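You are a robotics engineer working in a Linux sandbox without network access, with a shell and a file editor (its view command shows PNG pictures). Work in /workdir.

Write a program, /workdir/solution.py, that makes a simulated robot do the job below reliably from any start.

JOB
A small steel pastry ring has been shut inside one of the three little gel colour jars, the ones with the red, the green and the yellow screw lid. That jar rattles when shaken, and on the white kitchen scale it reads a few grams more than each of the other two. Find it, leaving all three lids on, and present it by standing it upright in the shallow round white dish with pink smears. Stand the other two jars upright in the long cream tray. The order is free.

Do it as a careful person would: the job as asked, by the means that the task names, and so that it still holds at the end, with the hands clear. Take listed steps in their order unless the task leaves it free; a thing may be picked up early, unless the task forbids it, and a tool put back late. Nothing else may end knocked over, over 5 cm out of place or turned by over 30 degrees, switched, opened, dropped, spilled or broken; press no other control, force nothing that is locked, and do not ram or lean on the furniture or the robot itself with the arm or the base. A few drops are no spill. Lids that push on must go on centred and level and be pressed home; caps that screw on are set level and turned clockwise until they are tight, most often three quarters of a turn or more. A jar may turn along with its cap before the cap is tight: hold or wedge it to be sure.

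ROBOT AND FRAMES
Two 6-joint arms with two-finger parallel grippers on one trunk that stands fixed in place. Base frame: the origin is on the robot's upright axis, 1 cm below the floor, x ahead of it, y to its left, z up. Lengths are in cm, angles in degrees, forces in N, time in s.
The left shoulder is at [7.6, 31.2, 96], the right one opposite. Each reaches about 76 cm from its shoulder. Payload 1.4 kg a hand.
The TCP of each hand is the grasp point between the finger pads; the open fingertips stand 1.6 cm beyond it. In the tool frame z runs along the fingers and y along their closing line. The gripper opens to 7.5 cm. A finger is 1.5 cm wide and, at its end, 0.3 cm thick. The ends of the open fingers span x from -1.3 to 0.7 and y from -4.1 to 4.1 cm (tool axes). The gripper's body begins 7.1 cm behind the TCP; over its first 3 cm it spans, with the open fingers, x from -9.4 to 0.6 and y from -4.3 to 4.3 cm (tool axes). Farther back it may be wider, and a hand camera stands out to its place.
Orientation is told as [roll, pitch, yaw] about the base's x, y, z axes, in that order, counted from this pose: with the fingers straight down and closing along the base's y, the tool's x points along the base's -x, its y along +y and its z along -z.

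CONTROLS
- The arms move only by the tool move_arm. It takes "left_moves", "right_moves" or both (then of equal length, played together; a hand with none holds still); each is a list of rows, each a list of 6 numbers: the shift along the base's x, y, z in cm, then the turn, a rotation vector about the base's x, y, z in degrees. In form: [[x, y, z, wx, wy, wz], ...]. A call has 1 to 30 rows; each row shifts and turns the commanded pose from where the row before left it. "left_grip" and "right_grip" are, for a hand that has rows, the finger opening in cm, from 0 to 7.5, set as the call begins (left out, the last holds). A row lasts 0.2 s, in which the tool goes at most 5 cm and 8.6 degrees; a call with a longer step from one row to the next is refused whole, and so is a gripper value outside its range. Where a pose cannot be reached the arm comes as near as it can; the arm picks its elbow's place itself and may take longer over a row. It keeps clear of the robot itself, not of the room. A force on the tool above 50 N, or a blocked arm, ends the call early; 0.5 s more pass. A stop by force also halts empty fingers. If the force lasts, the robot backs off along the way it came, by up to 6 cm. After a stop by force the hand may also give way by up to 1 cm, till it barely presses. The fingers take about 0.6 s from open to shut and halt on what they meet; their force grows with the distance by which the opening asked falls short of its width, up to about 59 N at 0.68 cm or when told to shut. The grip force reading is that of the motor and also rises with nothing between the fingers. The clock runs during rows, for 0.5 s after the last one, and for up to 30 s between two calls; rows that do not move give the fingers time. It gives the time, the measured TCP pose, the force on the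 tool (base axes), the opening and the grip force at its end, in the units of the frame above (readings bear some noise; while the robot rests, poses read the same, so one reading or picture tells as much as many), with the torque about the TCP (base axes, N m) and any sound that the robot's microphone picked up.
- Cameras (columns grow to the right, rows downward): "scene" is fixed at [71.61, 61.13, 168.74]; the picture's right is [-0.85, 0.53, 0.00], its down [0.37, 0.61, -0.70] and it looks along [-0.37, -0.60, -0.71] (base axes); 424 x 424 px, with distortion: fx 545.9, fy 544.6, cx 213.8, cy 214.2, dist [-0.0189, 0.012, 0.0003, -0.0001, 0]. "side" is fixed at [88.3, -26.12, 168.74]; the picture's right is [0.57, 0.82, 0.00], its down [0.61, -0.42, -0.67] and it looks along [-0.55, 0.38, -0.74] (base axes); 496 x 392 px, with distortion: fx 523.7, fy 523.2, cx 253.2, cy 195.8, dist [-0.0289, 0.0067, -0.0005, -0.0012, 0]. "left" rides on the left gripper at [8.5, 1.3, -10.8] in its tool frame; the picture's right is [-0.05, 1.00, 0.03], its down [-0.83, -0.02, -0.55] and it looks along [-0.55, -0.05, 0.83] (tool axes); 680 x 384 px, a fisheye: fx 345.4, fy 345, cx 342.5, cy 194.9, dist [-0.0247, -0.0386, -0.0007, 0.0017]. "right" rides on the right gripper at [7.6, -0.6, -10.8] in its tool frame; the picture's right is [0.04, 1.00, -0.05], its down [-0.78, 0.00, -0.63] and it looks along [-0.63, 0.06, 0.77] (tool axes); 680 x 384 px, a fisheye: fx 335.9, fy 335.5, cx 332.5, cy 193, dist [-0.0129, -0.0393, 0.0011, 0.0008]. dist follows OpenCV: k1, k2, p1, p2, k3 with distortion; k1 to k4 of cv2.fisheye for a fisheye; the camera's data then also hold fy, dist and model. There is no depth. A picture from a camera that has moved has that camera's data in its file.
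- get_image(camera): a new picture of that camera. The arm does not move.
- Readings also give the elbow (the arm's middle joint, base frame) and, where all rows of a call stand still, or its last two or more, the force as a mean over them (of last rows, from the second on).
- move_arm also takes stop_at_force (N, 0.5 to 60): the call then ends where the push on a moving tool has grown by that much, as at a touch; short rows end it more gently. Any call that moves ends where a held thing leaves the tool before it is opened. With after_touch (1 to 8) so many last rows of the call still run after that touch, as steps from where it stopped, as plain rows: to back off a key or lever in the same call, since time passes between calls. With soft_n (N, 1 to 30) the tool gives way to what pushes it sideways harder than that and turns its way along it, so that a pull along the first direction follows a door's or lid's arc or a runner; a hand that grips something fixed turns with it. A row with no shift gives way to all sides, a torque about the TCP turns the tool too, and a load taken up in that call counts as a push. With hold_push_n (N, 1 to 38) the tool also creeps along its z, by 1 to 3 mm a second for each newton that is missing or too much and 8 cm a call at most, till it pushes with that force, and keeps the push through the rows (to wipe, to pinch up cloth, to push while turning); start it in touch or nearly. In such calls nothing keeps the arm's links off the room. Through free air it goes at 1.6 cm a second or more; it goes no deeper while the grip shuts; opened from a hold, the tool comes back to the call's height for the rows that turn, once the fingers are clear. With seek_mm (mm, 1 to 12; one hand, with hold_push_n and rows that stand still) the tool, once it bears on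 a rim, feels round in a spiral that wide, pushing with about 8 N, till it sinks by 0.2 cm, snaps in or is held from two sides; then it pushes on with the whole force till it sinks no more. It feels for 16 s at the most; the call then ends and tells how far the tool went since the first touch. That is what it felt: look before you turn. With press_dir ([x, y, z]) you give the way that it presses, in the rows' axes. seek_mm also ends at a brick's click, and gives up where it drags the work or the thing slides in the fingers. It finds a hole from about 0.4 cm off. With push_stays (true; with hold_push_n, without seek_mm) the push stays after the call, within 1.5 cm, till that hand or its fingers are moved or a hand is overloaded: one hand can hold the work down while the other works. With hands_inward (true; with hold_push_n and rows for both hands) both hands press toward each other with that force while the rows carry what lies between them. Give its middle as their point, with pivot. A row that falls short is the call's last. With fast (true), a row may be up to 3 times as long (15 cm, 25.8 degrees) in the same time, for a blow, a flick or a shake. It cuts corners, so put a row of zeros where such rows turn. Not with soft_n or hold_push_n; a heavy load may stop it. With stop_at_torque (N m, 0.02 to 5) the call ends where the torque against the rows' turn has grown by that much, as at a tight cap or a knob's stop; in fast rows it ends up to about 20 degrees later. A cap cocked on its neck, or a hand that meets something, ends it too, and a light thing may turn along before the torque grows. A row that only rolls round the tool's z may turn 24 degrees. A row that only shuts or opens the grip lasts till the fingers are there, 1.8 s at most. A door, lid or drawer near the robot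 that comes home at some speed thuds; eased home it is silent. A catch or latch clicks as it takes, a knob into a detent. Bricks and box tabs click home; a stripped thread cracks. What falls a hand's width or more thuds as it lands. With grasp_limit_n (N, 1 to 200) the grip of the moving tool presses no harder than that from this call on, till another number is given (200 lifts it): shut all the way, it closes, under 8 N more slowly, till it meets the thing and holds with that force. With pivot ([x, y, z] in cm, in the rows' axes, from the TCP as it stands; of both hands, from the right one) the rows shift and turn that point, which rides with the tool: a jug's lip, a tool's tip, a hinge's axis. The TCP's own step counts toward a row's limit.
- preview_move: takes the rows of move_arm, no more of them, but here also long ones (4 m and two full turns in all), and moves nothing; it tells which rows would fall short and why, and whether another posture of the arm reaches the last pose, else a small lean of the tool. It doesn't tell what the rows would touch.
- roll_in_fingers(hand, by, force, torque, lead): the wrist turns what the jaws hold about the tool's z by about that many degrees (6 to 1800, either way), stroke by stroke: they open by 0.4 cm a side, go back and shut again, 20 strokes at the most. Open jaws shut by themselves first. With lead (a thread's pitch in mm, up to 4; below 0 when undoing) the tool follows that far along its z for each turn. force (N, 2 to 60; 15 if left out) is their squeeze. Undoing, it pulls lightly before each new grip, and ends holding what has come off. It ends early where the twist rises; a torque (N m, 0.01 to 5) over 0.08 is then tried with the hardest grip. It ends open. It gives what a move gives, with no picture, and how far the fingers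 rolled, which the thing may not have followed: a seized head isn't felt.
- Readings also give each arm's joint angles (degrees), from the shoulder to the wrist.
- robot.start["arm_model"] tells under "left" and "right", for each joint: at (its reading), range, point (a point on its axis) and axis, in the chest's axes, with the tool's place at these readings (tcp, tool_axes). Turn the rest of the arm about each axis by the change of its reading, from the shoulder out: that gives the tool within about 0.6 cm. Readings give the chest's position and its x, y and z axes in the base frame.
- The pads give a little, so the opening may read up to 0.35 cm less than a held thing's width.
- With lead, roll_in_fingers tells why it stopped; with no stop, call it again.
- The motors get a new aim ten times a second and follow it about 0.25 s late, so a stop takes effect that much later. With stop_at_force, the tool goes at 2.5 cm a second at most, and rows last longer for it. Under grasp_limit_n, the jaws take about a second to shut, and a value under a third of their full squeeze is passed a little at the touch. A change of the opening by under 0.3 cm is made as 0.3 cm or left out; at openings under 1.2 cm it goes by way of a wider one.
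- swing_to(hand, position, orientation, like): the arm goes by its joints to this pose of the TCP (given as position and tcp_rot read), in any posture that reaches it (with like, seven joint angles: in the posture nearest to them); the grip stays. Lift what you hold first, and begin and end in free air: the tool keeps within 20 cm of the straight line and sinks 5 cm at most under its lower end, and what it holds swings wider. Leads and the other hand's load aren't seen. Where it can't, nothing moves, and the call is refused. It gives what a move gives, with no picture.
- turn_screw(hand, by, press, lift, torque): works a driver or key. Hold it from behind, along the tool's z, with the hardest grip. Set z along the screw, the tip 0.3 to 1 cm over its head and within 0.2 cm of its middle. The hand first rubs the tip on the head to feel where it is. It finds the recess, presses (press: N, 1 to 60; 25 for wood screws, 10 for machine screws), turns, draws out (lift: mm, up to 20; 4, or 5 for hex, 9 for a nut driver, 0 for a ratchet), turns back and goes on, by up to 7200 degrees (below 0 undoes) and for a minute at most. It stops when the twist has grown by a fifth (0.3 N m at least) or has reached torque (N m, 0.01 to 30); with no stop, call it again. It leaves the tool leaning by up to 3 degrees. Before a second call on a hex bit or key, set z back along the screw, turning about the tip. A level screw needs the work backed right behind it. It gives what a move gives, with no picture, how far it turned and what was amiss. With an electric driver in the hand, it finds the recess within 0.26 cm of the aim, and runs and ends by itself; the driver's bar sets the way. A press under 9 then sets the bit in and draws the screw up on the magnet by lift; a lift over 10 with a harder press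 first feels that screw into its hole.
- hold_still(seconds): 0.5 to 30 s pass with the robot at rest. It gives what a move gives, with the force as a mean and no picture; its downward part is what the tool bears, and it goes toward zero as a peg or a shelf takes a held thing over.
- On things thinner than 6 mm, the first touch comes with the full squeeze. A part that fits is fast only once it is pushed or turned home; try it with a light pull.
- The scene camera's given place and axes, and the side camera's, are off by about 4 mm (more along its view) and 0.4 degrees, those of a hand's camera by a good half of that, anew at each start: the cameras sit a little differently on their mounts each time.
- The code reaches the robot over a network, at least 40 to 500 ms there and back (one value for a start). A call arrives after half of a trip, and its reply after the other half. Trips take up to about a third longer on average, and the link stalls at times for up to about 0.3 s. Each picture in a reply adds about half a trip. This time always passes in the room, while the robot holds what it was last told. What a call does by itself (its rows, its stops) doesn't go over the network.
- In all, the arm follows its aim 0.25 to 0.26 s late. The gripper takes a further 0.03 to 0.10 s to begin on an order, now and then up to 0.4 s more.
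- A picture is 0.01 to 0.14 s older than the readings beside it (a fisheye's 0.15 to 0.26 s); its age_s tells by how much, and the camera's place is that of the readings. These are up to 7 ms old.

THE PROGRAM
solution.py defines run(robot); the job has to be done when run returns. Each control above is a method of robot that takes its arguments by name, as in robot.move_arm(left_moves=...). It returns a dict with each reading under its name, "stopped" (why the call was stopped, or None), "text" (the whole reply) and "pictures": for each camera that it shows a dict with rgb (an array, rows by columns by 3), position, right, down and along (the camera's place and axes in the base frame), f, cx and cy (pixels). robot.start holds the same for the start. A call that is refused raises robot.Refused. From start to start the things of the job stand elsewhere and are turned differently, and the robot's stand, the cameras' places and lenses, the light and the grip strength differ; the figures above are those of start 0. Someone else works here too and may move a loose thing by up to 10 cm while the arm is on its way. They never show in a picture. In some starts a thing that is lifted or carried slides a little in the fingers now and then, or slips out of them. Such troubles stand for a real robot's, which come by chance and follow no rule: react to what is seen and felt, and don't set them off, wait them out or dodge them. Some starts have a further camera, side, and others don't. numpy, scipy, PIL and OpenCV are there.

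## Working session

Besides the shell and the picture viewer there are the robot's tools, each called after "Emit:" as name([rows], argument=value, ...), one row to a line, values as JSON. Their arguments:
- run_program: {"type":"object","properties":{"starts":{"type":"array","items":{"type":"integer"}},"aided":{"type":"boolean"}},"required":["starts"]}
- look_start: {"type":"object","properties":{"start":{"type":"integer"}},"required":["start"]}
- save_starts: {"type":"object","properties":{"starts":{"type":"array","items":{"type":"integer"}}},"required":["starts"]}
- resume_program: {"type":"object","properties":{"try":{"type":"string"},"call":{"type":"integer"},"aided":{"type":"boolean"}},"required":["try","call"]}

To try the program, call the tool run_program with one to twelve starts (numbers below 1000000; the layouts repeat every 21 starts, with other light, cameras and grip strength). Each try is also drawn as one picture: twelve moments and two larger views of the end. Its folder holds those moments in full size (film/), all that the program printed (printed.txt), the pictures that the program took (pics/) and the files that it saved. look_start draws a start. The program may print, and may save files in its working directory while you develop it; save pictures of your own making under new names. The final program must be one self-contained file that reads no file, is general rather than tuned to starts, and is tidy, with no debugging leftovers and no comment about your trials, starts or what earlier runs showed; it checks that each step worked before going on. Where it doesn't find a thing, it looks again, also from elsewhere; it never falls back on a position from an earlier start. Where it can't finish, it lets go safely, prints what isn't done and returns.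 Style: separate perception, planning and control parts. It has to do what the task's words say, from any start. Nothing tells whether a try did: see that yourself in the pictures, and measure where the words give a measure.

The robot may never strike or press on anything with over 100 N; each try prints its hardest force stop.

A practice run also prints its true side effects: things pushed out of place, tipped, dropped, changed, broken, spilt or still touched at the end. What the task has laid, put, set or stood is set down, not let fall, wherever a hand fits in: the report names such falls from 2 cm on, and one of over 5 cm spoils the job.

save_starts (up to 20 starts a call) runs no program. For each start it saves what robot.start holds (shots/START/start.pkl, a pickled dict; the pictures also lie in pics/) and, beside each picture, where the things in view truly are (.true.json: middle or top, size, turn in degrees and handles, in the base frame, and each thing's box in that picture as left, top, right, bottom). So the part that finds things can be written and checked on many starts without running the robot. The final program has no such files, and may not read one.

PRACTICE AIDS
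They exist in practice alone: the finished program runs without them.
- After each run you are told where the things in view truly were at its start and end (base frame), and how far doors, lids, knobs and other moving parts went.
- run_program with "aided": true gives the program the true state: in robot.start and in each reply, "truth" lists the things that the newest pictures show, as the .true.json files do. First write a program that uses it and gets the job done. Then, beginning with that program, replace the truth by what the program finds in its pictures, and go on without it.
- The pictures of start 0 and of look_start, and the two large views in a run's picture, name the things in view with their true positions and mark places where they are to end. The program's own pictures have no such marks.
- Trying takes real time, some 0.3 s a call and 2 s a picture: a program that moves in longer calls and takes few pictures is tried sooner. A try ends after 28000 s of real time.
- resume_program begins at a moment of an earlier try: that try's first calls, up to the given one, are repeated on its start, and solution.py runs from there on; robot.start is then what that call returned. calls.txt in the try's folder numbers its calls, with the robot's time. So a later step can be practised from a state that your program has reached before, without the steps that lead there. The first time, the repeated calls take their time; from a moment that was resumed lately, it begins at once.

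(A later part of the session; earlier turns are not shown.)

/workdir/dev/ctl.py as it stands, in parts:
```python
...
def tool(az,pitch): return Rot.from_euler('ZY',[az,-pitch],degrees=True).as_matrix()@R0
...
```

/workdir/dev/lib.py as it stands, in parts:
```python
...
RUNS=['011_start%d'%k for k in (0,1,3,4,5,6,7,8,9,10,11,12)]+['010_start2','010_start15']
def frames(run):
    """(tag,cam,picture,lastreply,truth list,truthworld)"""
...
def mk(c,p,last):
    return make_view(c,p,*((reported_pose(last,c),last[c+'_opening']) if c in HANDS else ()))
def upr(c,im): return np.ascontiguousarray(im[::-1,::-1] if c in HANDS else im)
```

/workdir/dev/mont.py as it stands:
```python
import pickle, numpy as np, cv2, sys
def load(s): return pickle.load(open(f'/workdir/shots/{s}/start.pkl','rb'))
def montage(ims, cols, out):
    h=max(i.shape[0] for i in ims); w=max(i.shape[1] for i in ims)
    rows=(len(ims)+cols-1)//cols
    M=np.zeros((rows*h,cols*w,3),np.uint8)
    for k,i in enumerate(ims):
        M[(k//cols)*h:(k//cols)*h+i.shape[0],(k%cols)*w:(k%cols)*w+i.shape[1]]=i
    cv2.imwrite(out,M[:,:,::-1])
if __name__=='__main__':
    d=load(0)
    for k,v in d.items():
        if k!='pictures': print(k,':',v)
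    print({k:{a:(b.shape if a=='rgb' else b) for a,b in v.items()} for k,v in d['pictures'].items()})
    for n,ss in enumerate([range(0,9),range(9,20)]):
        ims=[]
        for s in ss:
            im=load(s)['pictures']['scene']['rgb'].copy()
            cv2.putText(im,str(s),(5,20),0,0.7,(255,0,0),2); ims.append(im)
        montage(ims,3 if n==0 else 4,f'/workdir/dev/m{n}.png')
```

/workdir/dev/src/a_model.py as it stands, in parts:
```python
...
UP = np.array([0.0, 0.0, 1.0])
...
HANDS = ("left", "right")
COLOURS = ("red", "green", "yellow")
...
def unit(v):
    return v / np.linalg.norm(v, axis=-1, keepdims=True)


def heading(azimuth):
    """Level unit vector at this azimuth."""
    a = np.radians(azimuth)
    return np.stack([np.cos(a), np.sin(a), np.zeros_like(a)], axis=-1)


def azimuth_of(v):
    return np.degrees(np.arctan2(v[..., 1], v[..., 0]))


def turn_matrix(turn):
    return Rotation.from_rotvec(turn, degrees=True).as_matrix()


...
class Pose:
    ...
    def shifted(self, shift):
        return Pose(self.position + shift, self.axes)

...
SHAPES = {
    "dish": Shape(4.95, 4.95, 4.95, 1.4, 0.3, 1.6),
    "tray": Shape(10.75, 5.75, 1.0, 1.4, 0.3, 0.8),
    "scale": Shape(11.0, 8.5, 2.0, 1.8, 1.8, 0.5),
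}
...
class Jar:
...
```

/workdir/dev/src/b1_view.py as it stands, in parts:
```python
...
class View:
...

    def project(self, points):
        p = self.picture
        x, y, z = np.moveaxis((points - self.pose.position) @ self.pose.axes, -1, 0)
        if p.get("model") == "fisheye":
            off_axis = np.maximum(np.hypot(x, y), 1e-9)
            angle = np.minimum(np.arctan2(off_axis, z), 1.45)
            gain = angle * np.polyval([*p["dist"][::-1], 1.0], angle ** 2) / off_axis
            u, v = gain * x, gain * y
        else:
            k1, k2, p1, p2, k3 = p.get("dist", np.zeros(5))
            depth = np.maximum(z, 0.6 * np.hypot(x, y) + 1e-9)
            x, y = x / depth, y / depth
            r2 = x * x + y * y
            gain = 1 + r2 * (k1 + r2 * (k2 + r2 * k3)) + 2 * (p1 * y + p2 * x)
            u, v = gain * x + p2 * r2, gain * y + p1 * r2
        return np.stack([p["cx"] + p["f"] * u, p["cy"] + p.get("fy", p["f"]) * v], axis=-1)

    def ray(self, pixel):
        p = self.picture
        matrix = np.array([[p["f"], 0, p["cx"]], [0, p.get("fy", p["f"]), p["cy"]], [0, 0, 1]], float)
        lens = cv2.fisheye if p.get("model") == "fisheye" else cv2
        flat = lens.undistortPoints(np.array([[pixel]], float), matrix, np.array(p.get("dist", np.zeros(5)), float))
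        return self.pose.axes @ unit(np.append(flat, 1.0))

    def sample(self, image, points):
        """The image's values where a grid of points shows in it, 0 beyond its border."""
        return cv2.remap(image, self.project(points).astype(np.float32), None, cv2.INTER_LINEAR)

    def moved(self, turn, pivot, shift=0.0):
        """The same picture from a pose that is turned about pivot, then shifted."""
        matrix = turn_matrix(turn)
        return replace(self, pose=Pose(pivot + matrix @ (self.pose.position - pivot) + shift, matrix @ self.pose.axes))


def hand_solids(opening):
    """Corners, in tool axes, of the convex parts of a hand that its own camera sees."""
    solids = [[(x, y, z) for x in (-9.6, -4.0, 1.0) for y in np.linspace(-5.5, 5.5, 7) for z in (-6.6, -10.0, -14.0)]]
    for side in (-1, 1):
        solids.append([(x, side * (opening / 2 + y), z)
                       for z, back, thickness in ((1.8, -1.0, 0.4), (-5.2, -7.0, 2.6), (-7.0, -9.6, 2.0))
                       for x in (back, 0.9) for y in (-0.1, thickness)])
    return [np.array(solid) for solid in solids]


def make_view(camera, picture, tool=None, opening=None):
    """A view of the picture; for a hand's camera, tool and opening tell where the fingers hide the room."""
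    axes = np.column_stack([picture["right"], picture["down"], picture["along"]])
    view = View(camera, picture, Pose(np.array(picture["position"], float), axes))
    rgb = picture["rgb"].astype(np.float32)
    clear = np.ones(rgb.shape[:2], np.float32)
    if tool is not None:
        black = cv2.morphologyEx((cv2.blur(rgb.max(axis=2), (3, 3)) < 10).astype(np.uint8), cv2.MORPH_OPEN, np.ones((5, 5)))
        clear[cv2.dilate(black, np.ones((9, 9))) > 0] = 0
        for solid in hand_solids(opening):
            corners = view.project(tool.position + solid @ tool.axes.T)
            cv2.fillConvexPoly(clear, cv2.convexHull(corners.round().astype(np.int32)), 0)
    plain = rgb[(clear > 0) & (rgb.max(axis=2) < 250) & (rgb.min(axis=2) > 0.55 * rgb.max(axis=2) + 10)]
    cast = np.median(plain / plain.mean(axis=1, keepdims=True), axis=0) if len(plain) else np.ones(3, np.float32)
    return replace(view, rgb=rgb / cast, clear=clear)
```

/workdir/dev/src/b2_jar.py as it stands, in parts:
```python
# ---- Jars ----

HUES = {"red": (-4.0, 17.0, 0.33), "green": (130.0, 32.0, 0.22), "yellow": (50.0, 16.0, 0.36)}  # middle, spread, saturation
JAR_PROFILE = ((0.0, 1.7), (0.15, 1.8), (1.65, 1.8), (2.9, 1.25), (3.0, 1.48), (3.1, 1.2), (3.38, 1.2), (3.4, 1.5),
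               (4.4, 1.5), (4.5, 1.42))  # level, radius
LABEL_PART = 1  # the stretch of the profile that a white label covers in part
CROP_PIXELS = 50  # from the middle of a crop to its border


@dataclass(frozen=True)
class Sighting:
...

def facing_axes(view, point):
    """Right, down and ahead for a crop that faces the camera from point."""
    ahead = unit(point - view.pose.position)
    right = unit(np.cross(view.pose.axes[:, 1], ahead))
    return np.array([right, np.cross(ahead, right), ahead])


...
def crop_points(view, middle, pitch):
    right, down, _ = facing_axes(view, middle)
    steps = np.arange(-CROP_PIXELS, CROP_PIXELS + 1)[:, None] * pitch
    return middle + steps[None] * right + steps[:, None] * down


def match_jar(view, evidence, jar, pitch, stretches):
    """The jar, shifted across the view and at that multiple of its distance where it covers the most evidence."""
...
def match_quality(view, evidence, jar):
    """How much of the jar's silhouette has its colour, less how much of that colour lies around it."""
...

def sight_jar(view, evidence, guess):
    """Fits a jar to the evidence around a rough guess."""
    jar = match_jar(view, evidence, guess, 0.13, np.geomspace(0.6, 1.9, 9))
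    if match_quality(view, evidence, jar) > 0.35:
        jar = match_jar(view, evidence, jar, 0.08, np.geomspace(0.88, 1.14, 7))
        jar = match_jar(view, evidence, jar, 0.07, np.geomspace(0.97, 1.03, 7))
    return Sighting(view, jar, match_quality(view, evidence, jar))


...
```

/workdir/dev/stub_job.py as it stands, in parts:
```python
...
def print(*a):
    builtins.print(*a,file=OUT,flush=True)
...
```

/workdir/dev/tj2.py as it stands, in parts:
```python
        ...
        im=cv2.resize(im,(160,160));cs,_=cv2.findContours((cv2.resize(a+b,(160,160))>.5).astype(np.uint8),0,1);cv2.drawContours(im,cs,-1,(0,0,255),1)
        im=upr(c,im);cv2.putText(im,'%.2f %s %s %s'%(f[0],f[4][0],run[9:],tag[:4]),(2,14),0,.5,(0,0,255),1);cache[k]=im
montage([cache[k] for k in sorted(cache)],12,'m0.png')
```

View /workdir/dev/m1.png

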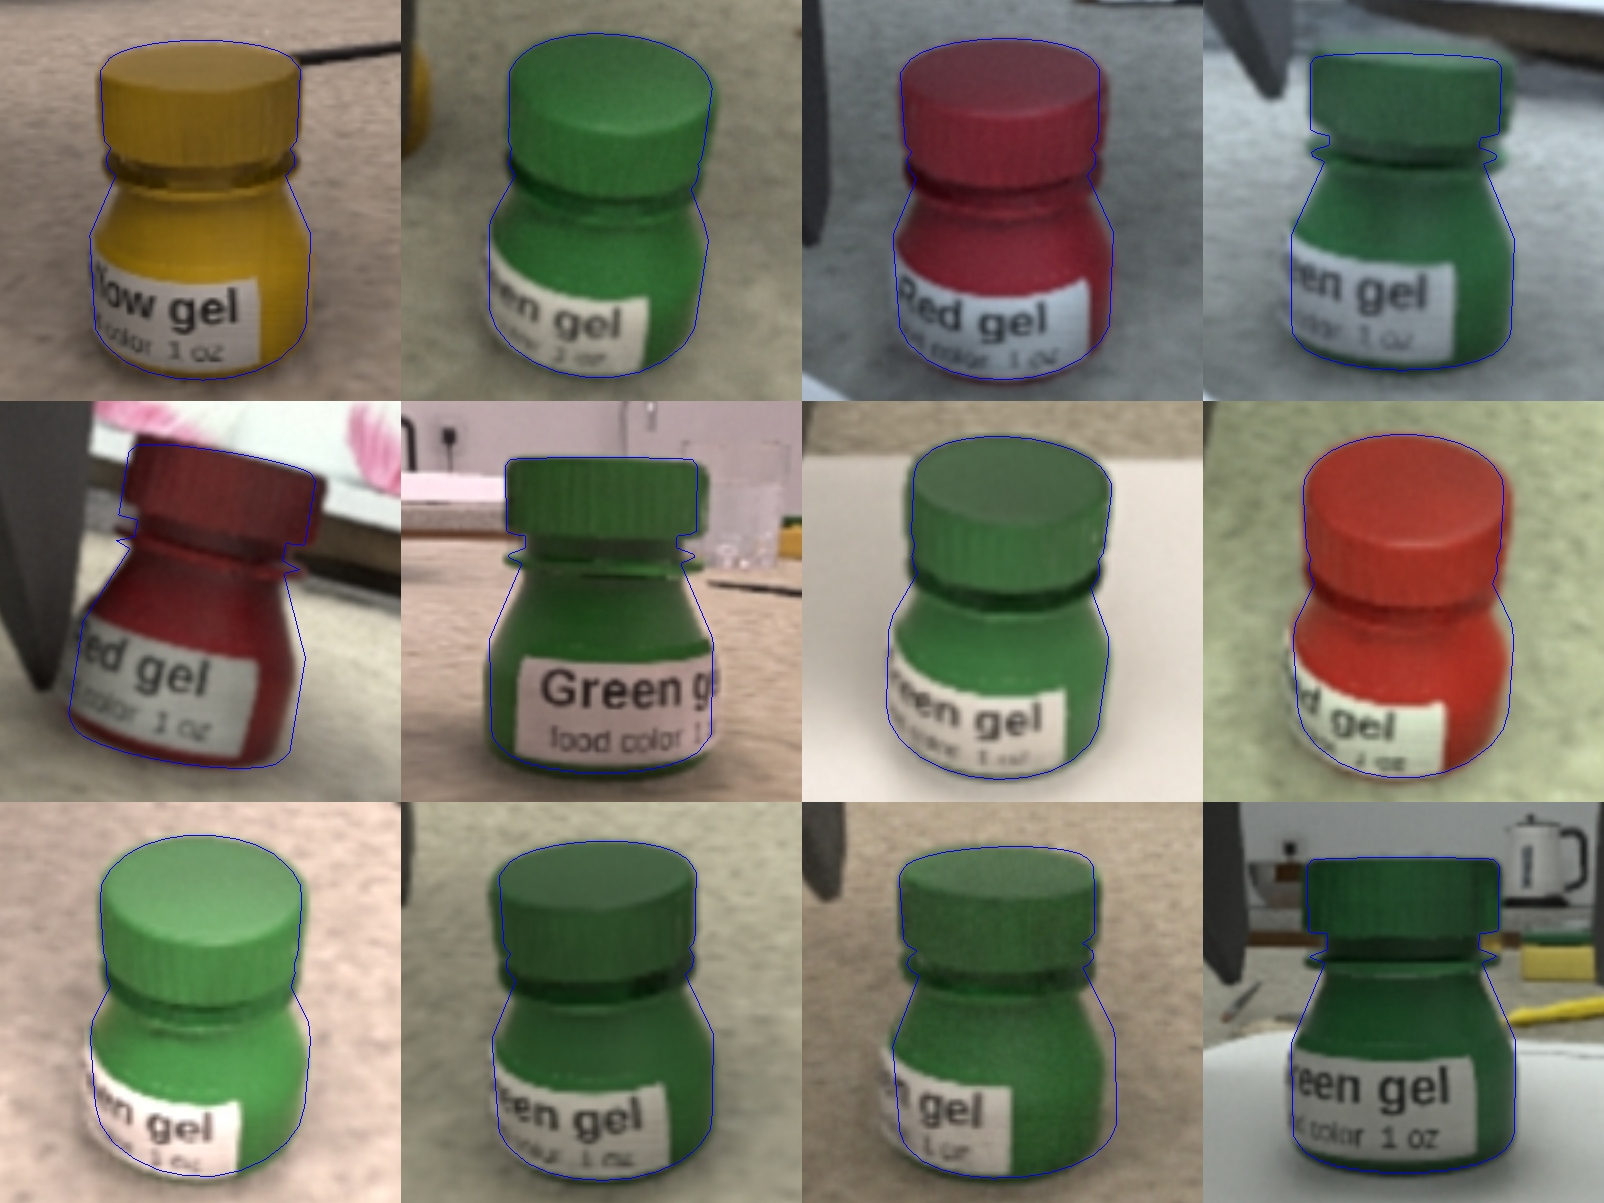

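```bash
cd /workdir/dev; python3 - <<'E'
exec(open('lib.py').read())
ims=[]
for run,k,tag in (('011_start0',0,'survey'),('011_start1',1,'survey'),('011_start9',0,'survey'),('011_start9',1,'survey'),('011_start5',5,'hover'),('011_start7',3,'hover')):
    F=list(frames(run))
    t,c,p,last,tr,w=[f for f in F if f[0].startswith(tag) and f[1] in HANDS][k]
    L=np.log(cv2.GaussianBlur(p['rgb'].astype(np.float32),(0,0),1)+10)
    b=L[...,2];ch=b-(L[...,0]+L[...,1])/2
    ims.append(upr(c,p['rgb']))
    for f,g in ((ch,600),(b+2*ch,150)):
        ims.append(upr(c,np.dstack([np.clip(128+g*(f-np.median(f[:150,150:500])),0,255).astype(np.uint8)]*3)))
montage([cv2.resize(i,None,fx=.8,fy=.8,interpolation=cv2.INTER_AREA) for i in ims],3,'m0.png')
E
```

```text
(no output)
```

View /workdir/dev/m0.png

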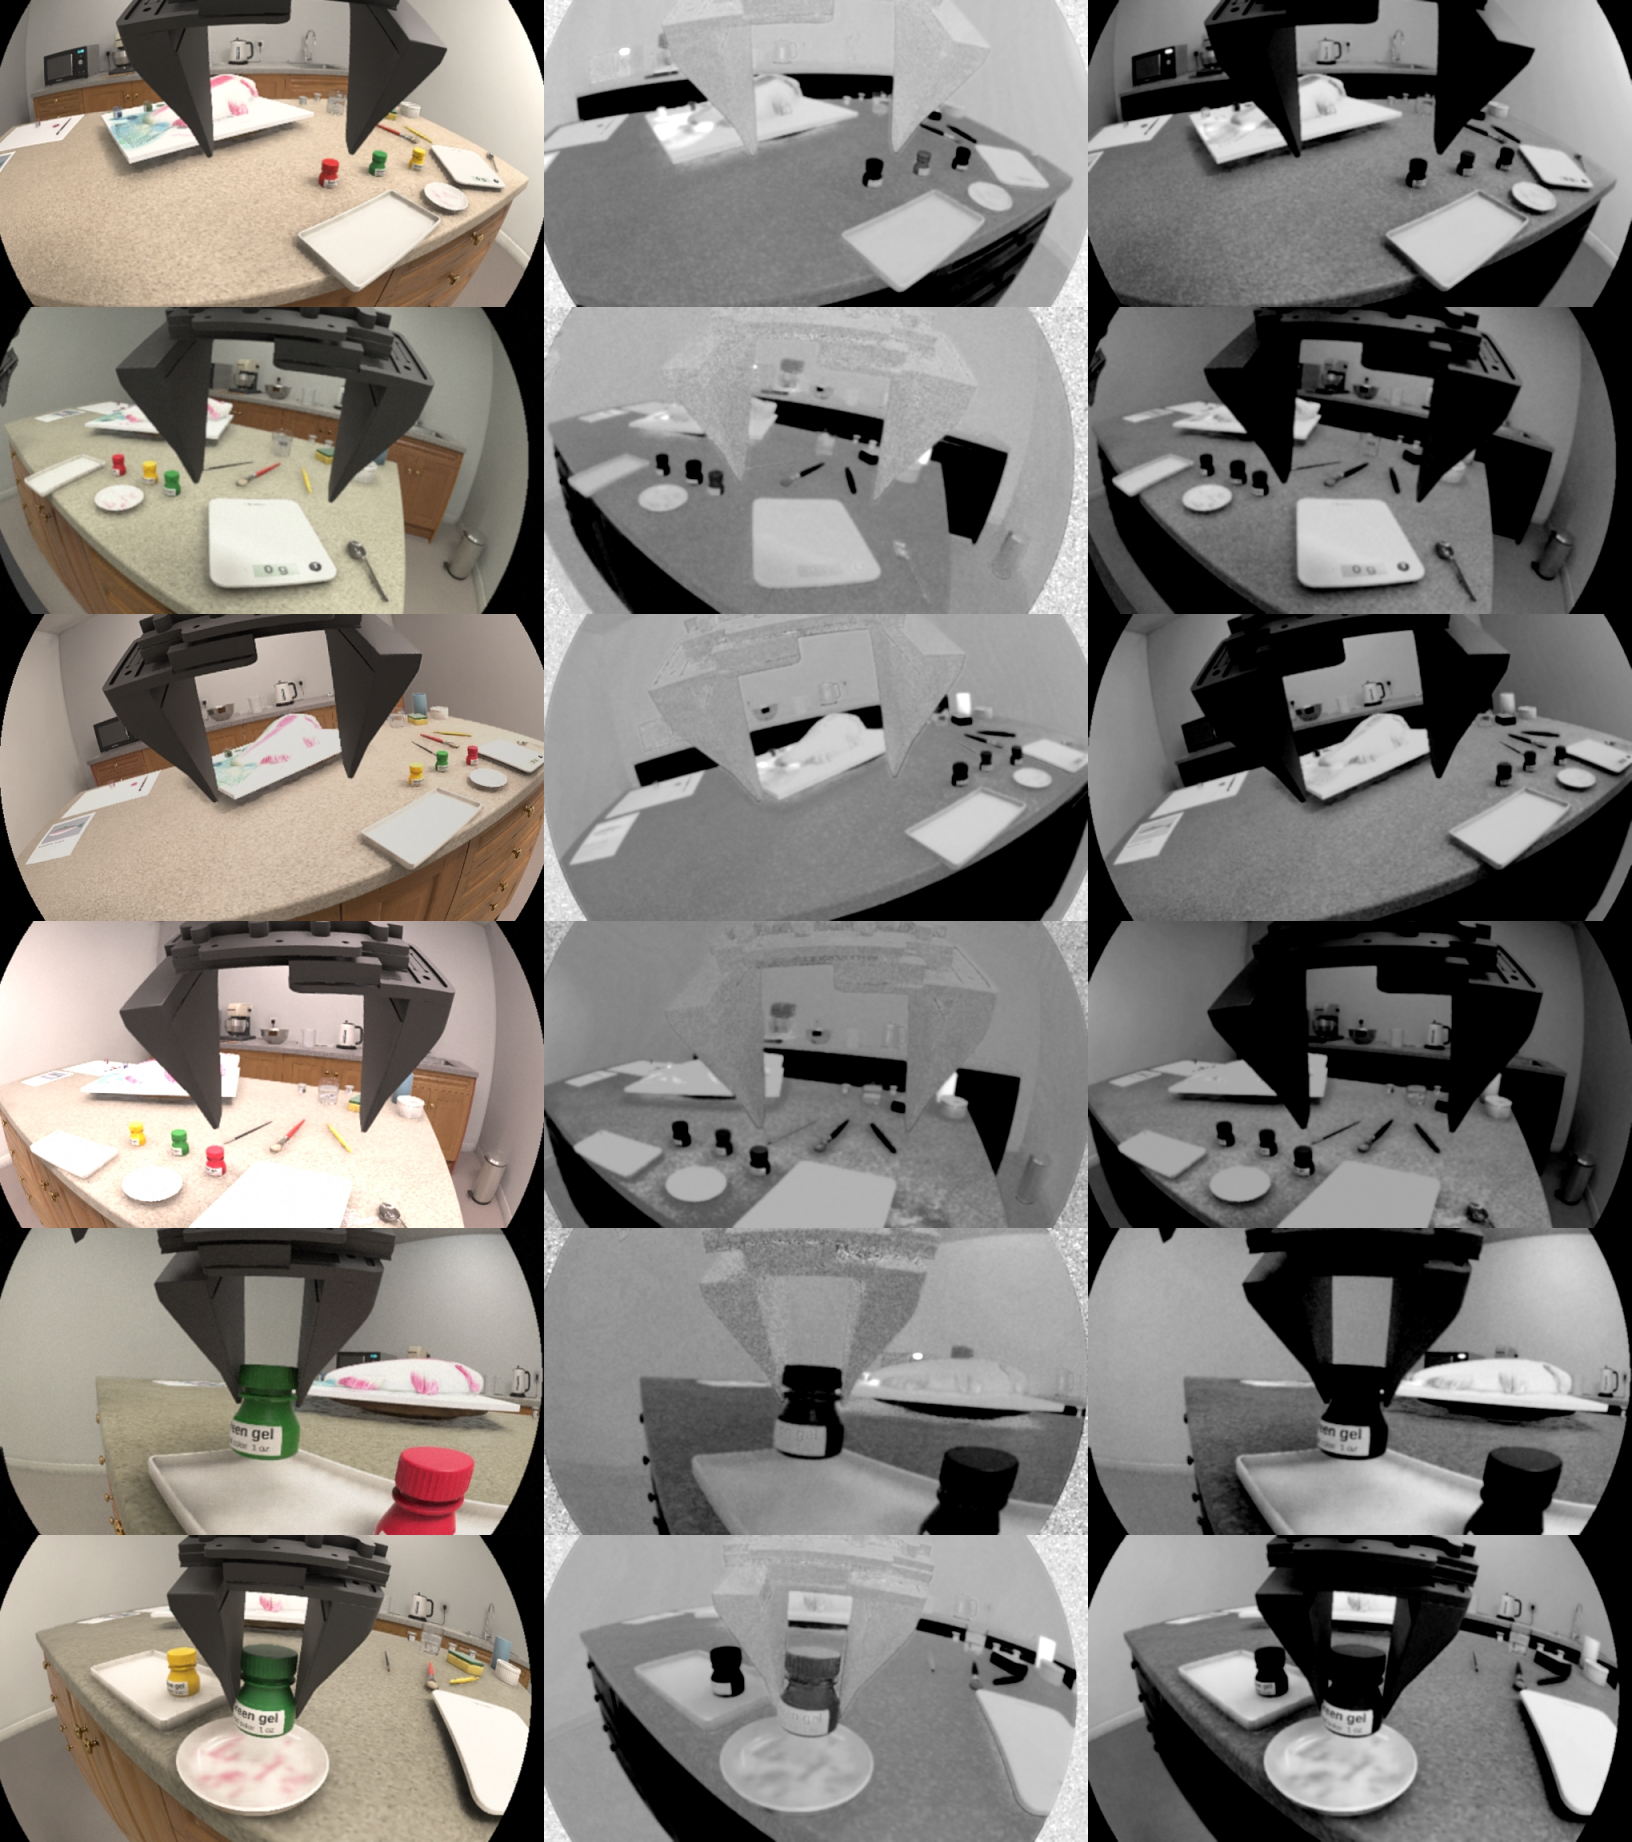

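```bash
cd /workdir/dev; python3 - <<'E'
s=open('src/b1_view.py').read()
a=s.index("@dataclass");b=s.index("    def project")
s=s[:a]+'''# ---- Pictures ----

HUES = {"red": (-4.0, 17.0, 0.33), "green": (130.0, 32.0, 0.22), "yellow": (50.0, 16.0, 0.36)}  # hue, spread, saturation


@dataclass(frozen=True)
class View:
    """A picture with its camera's pose, whose axes are the picture's right and down and the way it looks."""
    camera: str
    picture: dict
    pose: Pose
    pivot: np.ndarray  # the point about which the pose's error mostly turns it
    colours: dict = None  # for each jar's colour: 1 where it shows, -1 where it doesn't, 0 where it may be hidden
    whiteness: np.ndarray = None
    open_to_counter: np.ndarray = None  # 0 on the own hand, the jars and the lens's black border, else 1

'''+s[b:]
a=s.index("    def moved");b=s.index("def hand_solids")
s=s[:a]+'''    def corrected(self, turn, shift=0.0):
        """The same picture from a pose that is turned about the pivot, then shifted."""
        matrix = turn_matrix(turn)
        pose = Pose(self.pivot + matrix @ (self.pose.position - self.pivot) + shift, matrix @ self.pose.axes)
        return replace(self, pose=pose, pivot=self.pivot + shift)


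@dataclass(frozen=True)
class Sighting:
    """A thing as one picture shows it, in the camera's axes; its distance comes from its apparent size."""
    camera: str
    point: np.ndarray  # a jar's middle, or the centre of a flat thing's rim
    direction: np.ndarray  # a jar's axis, or a flat thing's long side
    covariance: np.ndarray
    quality: float  # 1 for a perfect match

    def place(self, view):
        return view.pose.position + view.pose.axes @ self.point


def make_sighting(view, point, direction, covariance, quality):
    axes = view.pose.axes
    return Sighting(view.camera, (point - view.pose.position) @ axes, direction @ axes, axes.T @ covariance @ axes, quality)


def sight_line_covariance(line, across, along):
    lengthwise = np.outer(unit(line), unit(line))
    return across ** 2 * (np.eye(3) - lengthwise) + along ** 2 * lengthwise


'''+s[b:]
a=s.index("def make_view")
s=s[:a]+'''def clear_pixels(view, tool, opening):
    """1 where a hand's camera sees the room, 0 on the hand itself and on the lens's black border."""
    black = (cv2.blur(view.picture["rgb"].max(axis=2), (3, 3)) < 10).astype(np.uint8)
    clear = 1 - cv2.dilate(cv2.erode(black, np.ones((5, 5))), np.ones((13, 13))).astype(np.float32)
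    for solid in hand_solids(opening):
        corners = view.project(tool.position + solid @ tool.axes.T)
        cv2.fillConvexPoly(clear, cv2.convexHull(corners.round().astype(np.int32)), 0)
    return clear


def colour_shares(rgb):
    """For each of the jars' colours, the share of every pixel that has it, whatever the camera's colour cast."""
    brightest = rgb.max(axis=2)
    plain = rgb[(brightest < 250) & (rgb.min(axis=2) > 0.55 * brightest + 10)]
    cast = np.median(plain / plain.mean(axis=1, keepdims=True), axis=0) if len(plain) else 1.0
    hue, saturation, value = cv2.split(cv2.cvtColor(rgb / (255 * cast), cv2.COLOR_RGB2HSV))
    shares = {}
    for colour, (middle, spread, least) in HUES.items():
        off_hue = np.abs((hue - middle + 180) % 360 - 180)
        strength = saturation * value * np.cos(np.radians(np.minimum(2 * off_hue, 89)))
        core = ((off_hue < spread) & (saturation > least) & (strength > 0.05)).astype(np.float32)
        peak = cv2.dilate(cv2.blur(strength, (3, 3)) * core, np.ones((5, 5)))
        share = np.divide(strength, 0.85 * peak, out=np.zeros_like(peak), where=peak > 0)
        shares[colour] = np.maximum(np.minimum(share, 1), cv2.erode(core, np.ones((3, 3))))
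    return shares


def make_view(camera, picture, tool=None, opening=None):
    """Prepares a picture; for a hand's camera, tool and opening tell where the fingers are."""
    pose = Pose(np.array(picture["position"], float), np.column_stack([picture[key] for key in ("right", "down", "along")]))
    view = View(camera, picture, pose, (tool or pose).position)
    rgb = picture["rgb"].astype(np.float32)
    clear = clear_pixels(view, tool, opening) if tool else np.ones(rgb.shape[:2], np.float32)
    shares = colour_shares(rgb)
    any_colour = sum(shares.values())
    colours = {}
    for colour, share in shares.items():
        vote = np.clip(4 * share - 2, -1, 1)
        colours[colour] = np.where(vote > 0, vote, vote * clear * np.clip(1 - 0.8 * (any_colour - share), 0, 1))
    red, green, blue = cv2.split(np.log(cv2.GaussianBlur(rgb, (0, 0), 0.8) + 10))
    coloured = cv2.morphologyEx((any_colour > 0.5).astype(np.float32), cv2.MORPH_OPEN, np.ones((7, 7)))
    return replace(view, colours=colours, whiteness=3 * blue - red - green,
                   open_to_counter=cv2.erode(clear * (1 - coloured), np.ones((3, 3))))


'''
open('src/b1_view.py','w').write(s)
s=open('src/b2_jar.py').read()
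a=s.index("def facing_axes");b=s.index("def sight_jar")
s='''# ---- Jars ----

JAR_PROFILE = ((0.0, 1.68), (0.15, 1.78), (1.55, 1.78), (2.85, 1.17), (3.0, 1.46), (3.1, 1.18), (3.36, 1.18),
               (3.38, 1.5), (4.38, 1.5), (4.47, 1.42))  # level, radius
LABEL_PART = 1  # the stretch of the profile that a white label covers in part
CROP_PIXELS = 50  # from the middle of a crop to its border


'''+s[a:b]+'''def fit_jar(view, colour, guess):
    """A sighting of the jar of this colour that fits the picture best around a rough guess."""
    evidence = view.colours[colour]
    jar = match_jar(view, evidence, guess, 0.13, np.geomspace(0.6, 1.9, 9))
    if match_quality(view, evidence, jar) > 0.35:
        jar = match_jar(view, evidence, jar, 0.08, np.geomspace(0.88, 1.14, 7))
        jar = match_jar(view, evidence, jar, 0.07, np.geomspace(0.97, 1.03, 7))
    line = jar.middle - view.pose.position
    distance = np.linalg.norm(line)
    pixel, quality = distance / view.picture["f"], match_quality(view, evidence, jar)
    doubt = 1 + 12 * max(0.92 - quality, 0)
    covariance = sight_line_covariance(line, doubt * (0.05 + pixel), doubt * distance * (0.01 + 0.35 * pixel))
    return make_sighting(view, jar.middle, jar.axis, covariance, quality)


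def in_work_area(point):
    return 20.0 < point[0] < 85.0 and abs(point[1]) < 60.0 and 70.0 < point[2] < 112.0


def sight_jars(view, colour):
    """Sightings of whatever looks like an upright jar of this colour before the robot."""
    patches = cv2.morphologyEx((view.colours[colour] > 0).astype(np.uint8), cv2.MORPH_OPEN, np.ones((5, 5)))
    _, _, stats, centres = cv2.connectedComponentsWithStats(cv2.morphologyEx(patches, cv2.MORPH_CLOSE, np.ones((5, 5))))
    sightings = []
    for centre, area in zip(centres[1:], stats[1:, cv2.CC_STAT_AREA]):
        line = view.ray(centre) * view.picture["f"] * np.sqrt(11.0 / area)
        if area > 50 and any(in_work_area(view.pose.position + stretch * line) for stretch in (0.65, 0.8, 1.0, 1.3)):
            sightings.append(fit_jar(view, colour, Jar(view.pose.position + line, UP)))
    return [s for s in sightings if s.quality > 0.62 and in_work_area(s.place(view))]


'''
open('src/b2_jar.py','w').write(s)
E
cat > src/b3_flat.py <<'E'
# ---- Dish, tray and scale ----

MAP_PITCH = 0.4  # cm to a pixel of a view from above


def outline(shape, count):
    """Evenly spread points of a shape's outline and their outward normals, in its own axes."""
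    normals = heading(np.concatenate([np.linspace(a + 0.01, a + 89.99, 20) for a in (0, 90, 180, 270)] + [[0.01]]))
    points = np.sign(normals) * [shape.half_length - shape.corner, shape.half_width - shape.corner, 0] + shape.corner * normals
    run = np.append(0, np.cumsum(np.linalg.norm(np.diff(points, axis=0), axis=1)))
    stations = np.linspace(0, run[-1], count, endpoint=False)
    return [np.column_stack([np.interp(stations, run, column) for column in table.T]) for table in (points, normals)]


def search_flat(view, shape, around, reach, yaws):
    """Rough poses of a flat thing's rim, level with around and within reach of it, by the edges seen from above."""
    border = int(np.hypot(shape.half_length, shape.half_width) * 1.1 / MAP_PITCH) + 2
    xs, ys = (np.arange(-int(r / MAP_PITCH) - border, int(r / MAP_PITCH) + border + 1) * MAP_PITCH for r in reach)
    grid = around + np.stack(np.broadcast_arrays(xs[:, None], ys[None], 0.0), axis=-1)
    white = view.sample(view.whiteness, grid)
    seen = cv2.erode(view.sample(view.open_to_counter, grid), np.ones((3, 3)))
    slope = np.stack([ndimage.gaussian_filter(white, 1.0, order) for order in ((1, 0), (0, 1))], axis=-1)
    slope /= np.hypot(np.linalg.norm(slope, axis=-1, keepdims=True), 0.035)
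    votes = []
    for outward in heading(np.arange(0.0, 360.0, 15.0))[:, :2].astype(np.float32):
        edge = np.maximum(-slope @ outward, 0) ** 3 * seen
        votes.append(0.7 * cv2.dilate(edge, np.ones((3, 3))) + 0.3 * edge - 0.5 * seen)
    points, normals = outline(shape, 48)
    rows, columns = len(xs) - 2 * border, len(ys) - 2 * border
    best, best_yaw = np.full((rows, columns), -np.inf), np.zeros((rows, columns))
    for yaw in yaws:
        kinds = np.round((azimuth_of(normals) + yaw) / 15.0).astype(int) % len(votes)
        for size in (0.93, 1.0, 1.07):
            offsets = np.round(size * points @ turn_matrix(yaw * UP).T / MAP_PITCH).astype(int) + border
            score = sum(votes[kind][i:i + rows, j:j + columns] for (i, j, _), kind in zip(offsets, kinds))
            best_yaw[score > best] = yaw
            best = np.maximum(best, score)
    peaks = np.argwhere((best == ndimage.maximum_filter(best, 21)) & (best > 0.06 * len(points)))
    peaks = sorted(peaks, key=lambda peak: -best[tuple(peak)])[:2]
    return [Pose(grid[i + border, j + border], turn_matrix(best_yaw[i, j] * UP)) for i, j in peaks]


def find_edges(view, rim, points, normals, width):
    """Across each outline point: the pixel where the whiteness falls most, the direction, how clearly, and if it's in view."""
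    pixels = view.project(rim.position + points @ rim.axes.T)
    along = unit(view.project(rim.position + (points + 0.1 * np.cross(UP, normals)) @ rim.axes.T) - pixels)
    outward = along[:, ::-1] * [-1, 1]
    steps = np.linspace(-1.0, 1.0, 41)
    reach = 3.0 + width * view.picture["f"] / np.linalg.norm(rim.position + points @ rim.axes.T - view.pose.position, axis=1)
    lines = (pixels[:, None] + (reach[:, None] * steps)[..., None] * outward[:, None]).astype(np.float32)
    white = np.exp(cv2.remap(view.whiteness, lines, None, cv2.INTER_LINEAR, borderMode=cv2.BORDER_REPLICATE))
    fall = -ndimage.gaussian_filter1d(white / white.max(axis=1, keepdims=True), 2.5, order=1, mode="nearest")
    peak = (fall * (1 - 0.6 * steps ** 2)).argmax(axis=1)
    rows = np.arange(len(points))
    seen = cv2.remap(view.open_to_counter, lines, None, cv2.INTER_LINEAR)[:, :14].mean(axis=1) > 0.5
    seen &= cv2.remap(np.ones_like(view.whiteness), lines, None, cv2.INTER_LINEAR)[:, 26] > 0.9
    return lines[rows, peak], outward, np.clip(fall[rows, peak] / 0.008 - 0.6, 0, 1) * seen, seen


def fit_flat(view, shape, guess, height_doubt=1.5, tilt_doubt=2.0):
    """A sighting of the rim that fits the picture's edges best near a rough pose."""
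    points, normals = outline(shape, 90)

    def posed(change):
        return Pose(guess.position + change[:3], turn_matrix(change[3:]) @ guess.axes)

    def misses(change):
        rim = posed(change)
        return ((view.project(rim.position + points @ rim.axes.T) - edges) * outward).sum(axis=1)

    change, doubts = np.zeros(6), np.array([4.0, 4.0, height_doubt, tilt_doubt, tilt_doubt, 15.0])
    pixel = np.linalg.norm(guess.position - view.pose.position) / view.picture["f"]
    for width in (1.2, 0.7, 0.4, 0.3):
        edges, outward, clarity, seen = find_edges(view, posed(change), points, normals, width)
        slack = 0.5 + 0.25 * width / pixel
        fit = optimize.least_squares(lambda c: np.append(0.6 * clarity * np.arctan(misses(c) / slack), c / doubts), change,
                                     max_nfev=12)
        change = fit.x
    rim, matched = posed(change), clarity * (np.abs(misses(change)) < 1.6 * slack)
    quality = (matched.sum() + 0.5 * 0.15 * (~seen).sum()) / (seen.sum() + 0.15 * (~seen).sum())
    covariance = np.linalg.inv(fit.jac.T @ fit.jac)[:3, :3]
    line = rim.position - view.pose.position
    covariance += sight_line_covariance(line, 0.1 + pixel, np.linalg.norm(line) * (0.01 + 0.5 * pixel / shape.half_length))
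    return make_sighting(view, rim.position, rim.axes[:, 0], covariance, quality)


def sight_flats(view, name, counter):
    """Sightings of whatever looks like this flat thing on the counter before the robot."""
    shape = SHAPES[name]
    yaws = [0.0] if name == "dish" else np.arange(0.0, 180.0, 6.0)
    guesses = search_flat(view, shape, np.array([53.0, 0.0, counter + shape.rim]), (25.0, 52.0), yaws)
    return [s for s in (fit_flat(view, shape, guess) for guess in guesses) if s.quality > 0.4]


E
cat > tf.py <<'E'
exec(open('lib.py').read())
def aligned(v,w):
    A=[];B=[]
    for col in COLOURS:
        t=w.jars[col].middle-v.pose.position
        for s in sight_jars(v,col):
            d=s.place(v)-v.pose.position
            if unit(d)@unit(t)>.99 and .75<np.linalg.norm(d)/np.linalg.norm(t)<1.3: A.append(s);B.append(w.jars[col].middle);break
    def res(x):
        u=v.corrected(x[:3],x[3:])
        return np.concatenate([x[:3]/3,x[3:]/.7]+[np.linalg.solve(np.linalg.cholesky(s.covariance),(b-u.pose.position)@u.pose.axes-s.point) for s,b in zip(A,B)])
    x=optimize.least_squares(res,np.zeros(6)).x
    return v.corrected(x[:3],x[3:]),x
out=[];t0=time.time();n=0
for run in RUNS[:12]:
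    k=0
    for i,(tag,c,p,last,tr,w) in enumerate(frames(run)):
        if tag!='survey': continue
        k+=c=='left'
        if k not in (1,4,7): continue
        v=mk(c,p,last);n+=1
        if c in HANDS:
            v,x=aligned(v,w)
            if k==1: print(run,c,x.round(1))
        for name in SHAPES:
            f=w.flats[name];true=np.r_[f.centre,w.counter+f.shape.rim]
            out.append((run,i,c,name,v.pose,true,f.yaw,sight_flats(v,name,w.counter)))
print((time.time()-t0)/n,n)
pickle.dump(out,open('tf.pkl','wb'))
E
cat > tf2.py <<'E'
exec(open('lib.py').read())
np.set_printoptions(precision=2,suppress=True,linewidth=170)
out=pickle.load(open('tf.pkl','rb'));G={};F=[];M=[]
for run,i,c,name,pose,true,yaw,S in out:
    b=None
    for s in sorted(S,key=lambda s:-s.quality):
        p=pose.position+pose.axes@s.point;d=p-pose.position;q=pose.position+d*(true[2]-pose.position[2])/d[2]
        dy=(azimuth_of(pose.axes@s.direction)-yaw+90)%180-90 if name!='dish' else 0
        if np.linalg.norm(q-true)<2.5 and abs(dy)<10:
            if b is None:
                e=(true-pose.position)@pose.axes-s.point
                b=s;G.setdefault((name,c if c in HANDS else 'fixed'),[]).append((s.quality,np.linalg.norm(q-true),np.linalg.norm(d)/np.linalg.norm(true-pose.position),abs(dy),np.sqrt(e@np.linalg.solve(s.covariance,e))))
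        else: F.append((s.quality,run,i,c,name,pose,s,true))
    if b is None or b.quality<.75: M.append((b.quality if b else 0,run,i,c,name,pose,b,true))
for k in sorted(G):
    a=np.array(G[k]);print(k,len(a),'q',np.percentile(a[:,0],[0,10,50]),'err',np.percentile(a[:,1],[50,90,100]),'range',np.percentile(a[:,2],[0,10,50,90,100]),'yaw',a[:,3].max().round(1),'maha',np.percentile(a[:,4],[50,100]))
F.sort(key=lambda f:-f[0]);print('false',[round(float(f[0]),2) for f in F[:60:2]],len(F),'miss',len(M))
sel=F[:16]+M[::max(1,len(M)//24)][:24];cache={}
for run in sorted({f[1] for f in sel}):
    fr=list(frames(run))
    for k,(q,r,i,c,name,pose,s,true) in enumerate(sel):
        if r!=run: continue
        tag,c,p,last,tr,w=fr[i];v=replace(mk(c,p,last),pose=pose);im=p['rgb'].copy();m=s.place(v) if s else true
        if s:
            for u in v.project(m+outline(SHAPES[name],50)[0]@turn_matrix(azimuth_of(pose.axes@s.direction)*UP).T).round().astype(int): cv2.circle(im,tuple(map(int,u)),0,(0,0,255),-1)
        CROP_PIXELS=120;im=upr(c,v.sample(im,crop_points(v,m,.15)));cv2.putText(im,'%.2f %s %s %s'%(q,name,run[9:],c),(2,14),0,.5,(255,0,0),1);cache[k]=im
montage([cache[k] for k in sorted(cache)],8,'m0.png')
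E
python3 tf.py; python3 tf2.py
```

```text
011_start0 left [-2.1 -0.1  3.5 -0.   0.1 -0. ]
011_start0 right [ 0.5 -1.6 -1.4  0.1  0.   0.1]
011_start1 left [-1.5  3.  -0.7 -0.2 -0.3 -0.2]
011_start1 right [-1.1  0.9  2.2 -0.1  0.1 -0. ]
011_start3 left [ 0.1 -2.6  0.1  0.   0.2  0.3]
011_start3 right [-0.3  2.8  3.7 -0.2  0.3 -0.1]
011_start4 left [ 0.6  0.8 -0.6 -0.  -0.  -0.1]
011_start4 right [-3.   3.9  3.8 -0.2  0.1 -0.3]
011_start5 left [-0.  -3.7  1.8  0.   0.5  0.4]
011_start5 right [-0.6  0.7 -0.4 -0.   0.1 -0.1]
011_start6 left [-2.5 -4.4  1.6  0.1  0.3  0.4]
011_start6 right [ 0.5  2.3  4.4 -0.2  0.4 -0.1]
011_start7 left [-1.5 -0.2  1.2 -0.  -0.   0. ]
011_start7 right [ 2.6  1.3  0.4 -0.1  0.1 -0. ]
011_start8 left [-0.8  1.3 -1.2 -0.1 -0.6 -0.1]
011_start8 right [-2.3  3.   1.5 -0.2  0.1 -0.3]
011_start9 left [ 0.9 -0.1 -1.1 -0.1  0.   0.1]
011_start9 right [-1.5 -1.3 -1.9 -0.1 -0.6  0.2]
011_start10 left [ 1.6 -6.1 -0.8  0.1  0.4  0.5]
011_start10 right [ 1.9  1.3 -2.7 -0.1  0.  -0.1]
011_start11 left [-0.1 -2.7 -0.7  0.   0.1  0.2]
011_start11 right [-2.8  3.4  3.4 -0.2  0.1 -0.2]
011_start12 left [-2.3  2.5  2.8  0.  -0.2 -0.3]
011_start12 right [ 0.9 -0.7  0.1 -0.   0.1  0.1]
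0.4529979709993329 114
('dish', 'fixed') 46 q [0.7  0.98 1.  ] err [0.64 1.24 1.78] range [0.98 0.99 0.99 1.   1.  ] yaw 0.0 maha [1.87 4.17]
('dish', 'left') 34 q [0.93 0.99 1.  ] err [0.62 0.95 1.18] range [0.98 0.98 1.   1.   1.01] yaw 0.0 maha [1.01 2.41]
('dish', 'right') 33 q [0.91 0.96 1.  ] err [0.42 0.56 0.7 ] range [0.96 0.97 0.99 1.   1.  ] yaw 0.0 maha [1.01 1.91]
('scale', 'fixed') 45 q [0.75 0.81 0.95] err [0.58 1.7  2.24] range [0.99 1.   1.   1.01 1.01] yaw 0.8 maha [1.8  4.15]
('scale', 'left') 34 q [0.93 0.95 0.99] err [1.31 2.01 2.44] range [0.98 0.98 0.99 1.   1.01] yaw 1.1 maha [1.32 3.22]
('scale', 'right') 31 q [0.9  0.98 0.99] err [0.7  0.9  1.18] range [0.98 0.98 1.   1.   1.02] yaw 1.2 maha [1.66 2.86]
('tray', 'fixed') 46 q [0.97 0.98 0.99] err [0.63 1.08 1.36] range [0.99 0.99 1.   1.05 1.05] yaw 2.1 maha [2.81 5.22]
('tray', 'left') 34 q [0.92 0.96 0.99] err [0.86 1.58 1.69] range [0.97 0.98 1.01 1.06 1.1 ] yaw 3.4 maha [2.45 5.59]
('tray', 'right') 34 q [0.8  0.93 0.97] err [0.67 1.06 2.16] range [0.93 0.94 0.97 0.98 1.06] yaw 2.7 maha [1.7  4.85]
false [0.96, 0.94, 0.93, 0.93, 0.91, 0.91, 0.9, 0.9, 0.88, 0.87, 0.87, 0.86, 0.86, 0.85, 0.85, 0.84, 0.84, 0.83, 0.8, 0.78, 0.78, 0.77, 0.77, 0.76, 0.75, 0.75, 0.75, 0.75, 0.74, 0.74] 279 miss 9
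```

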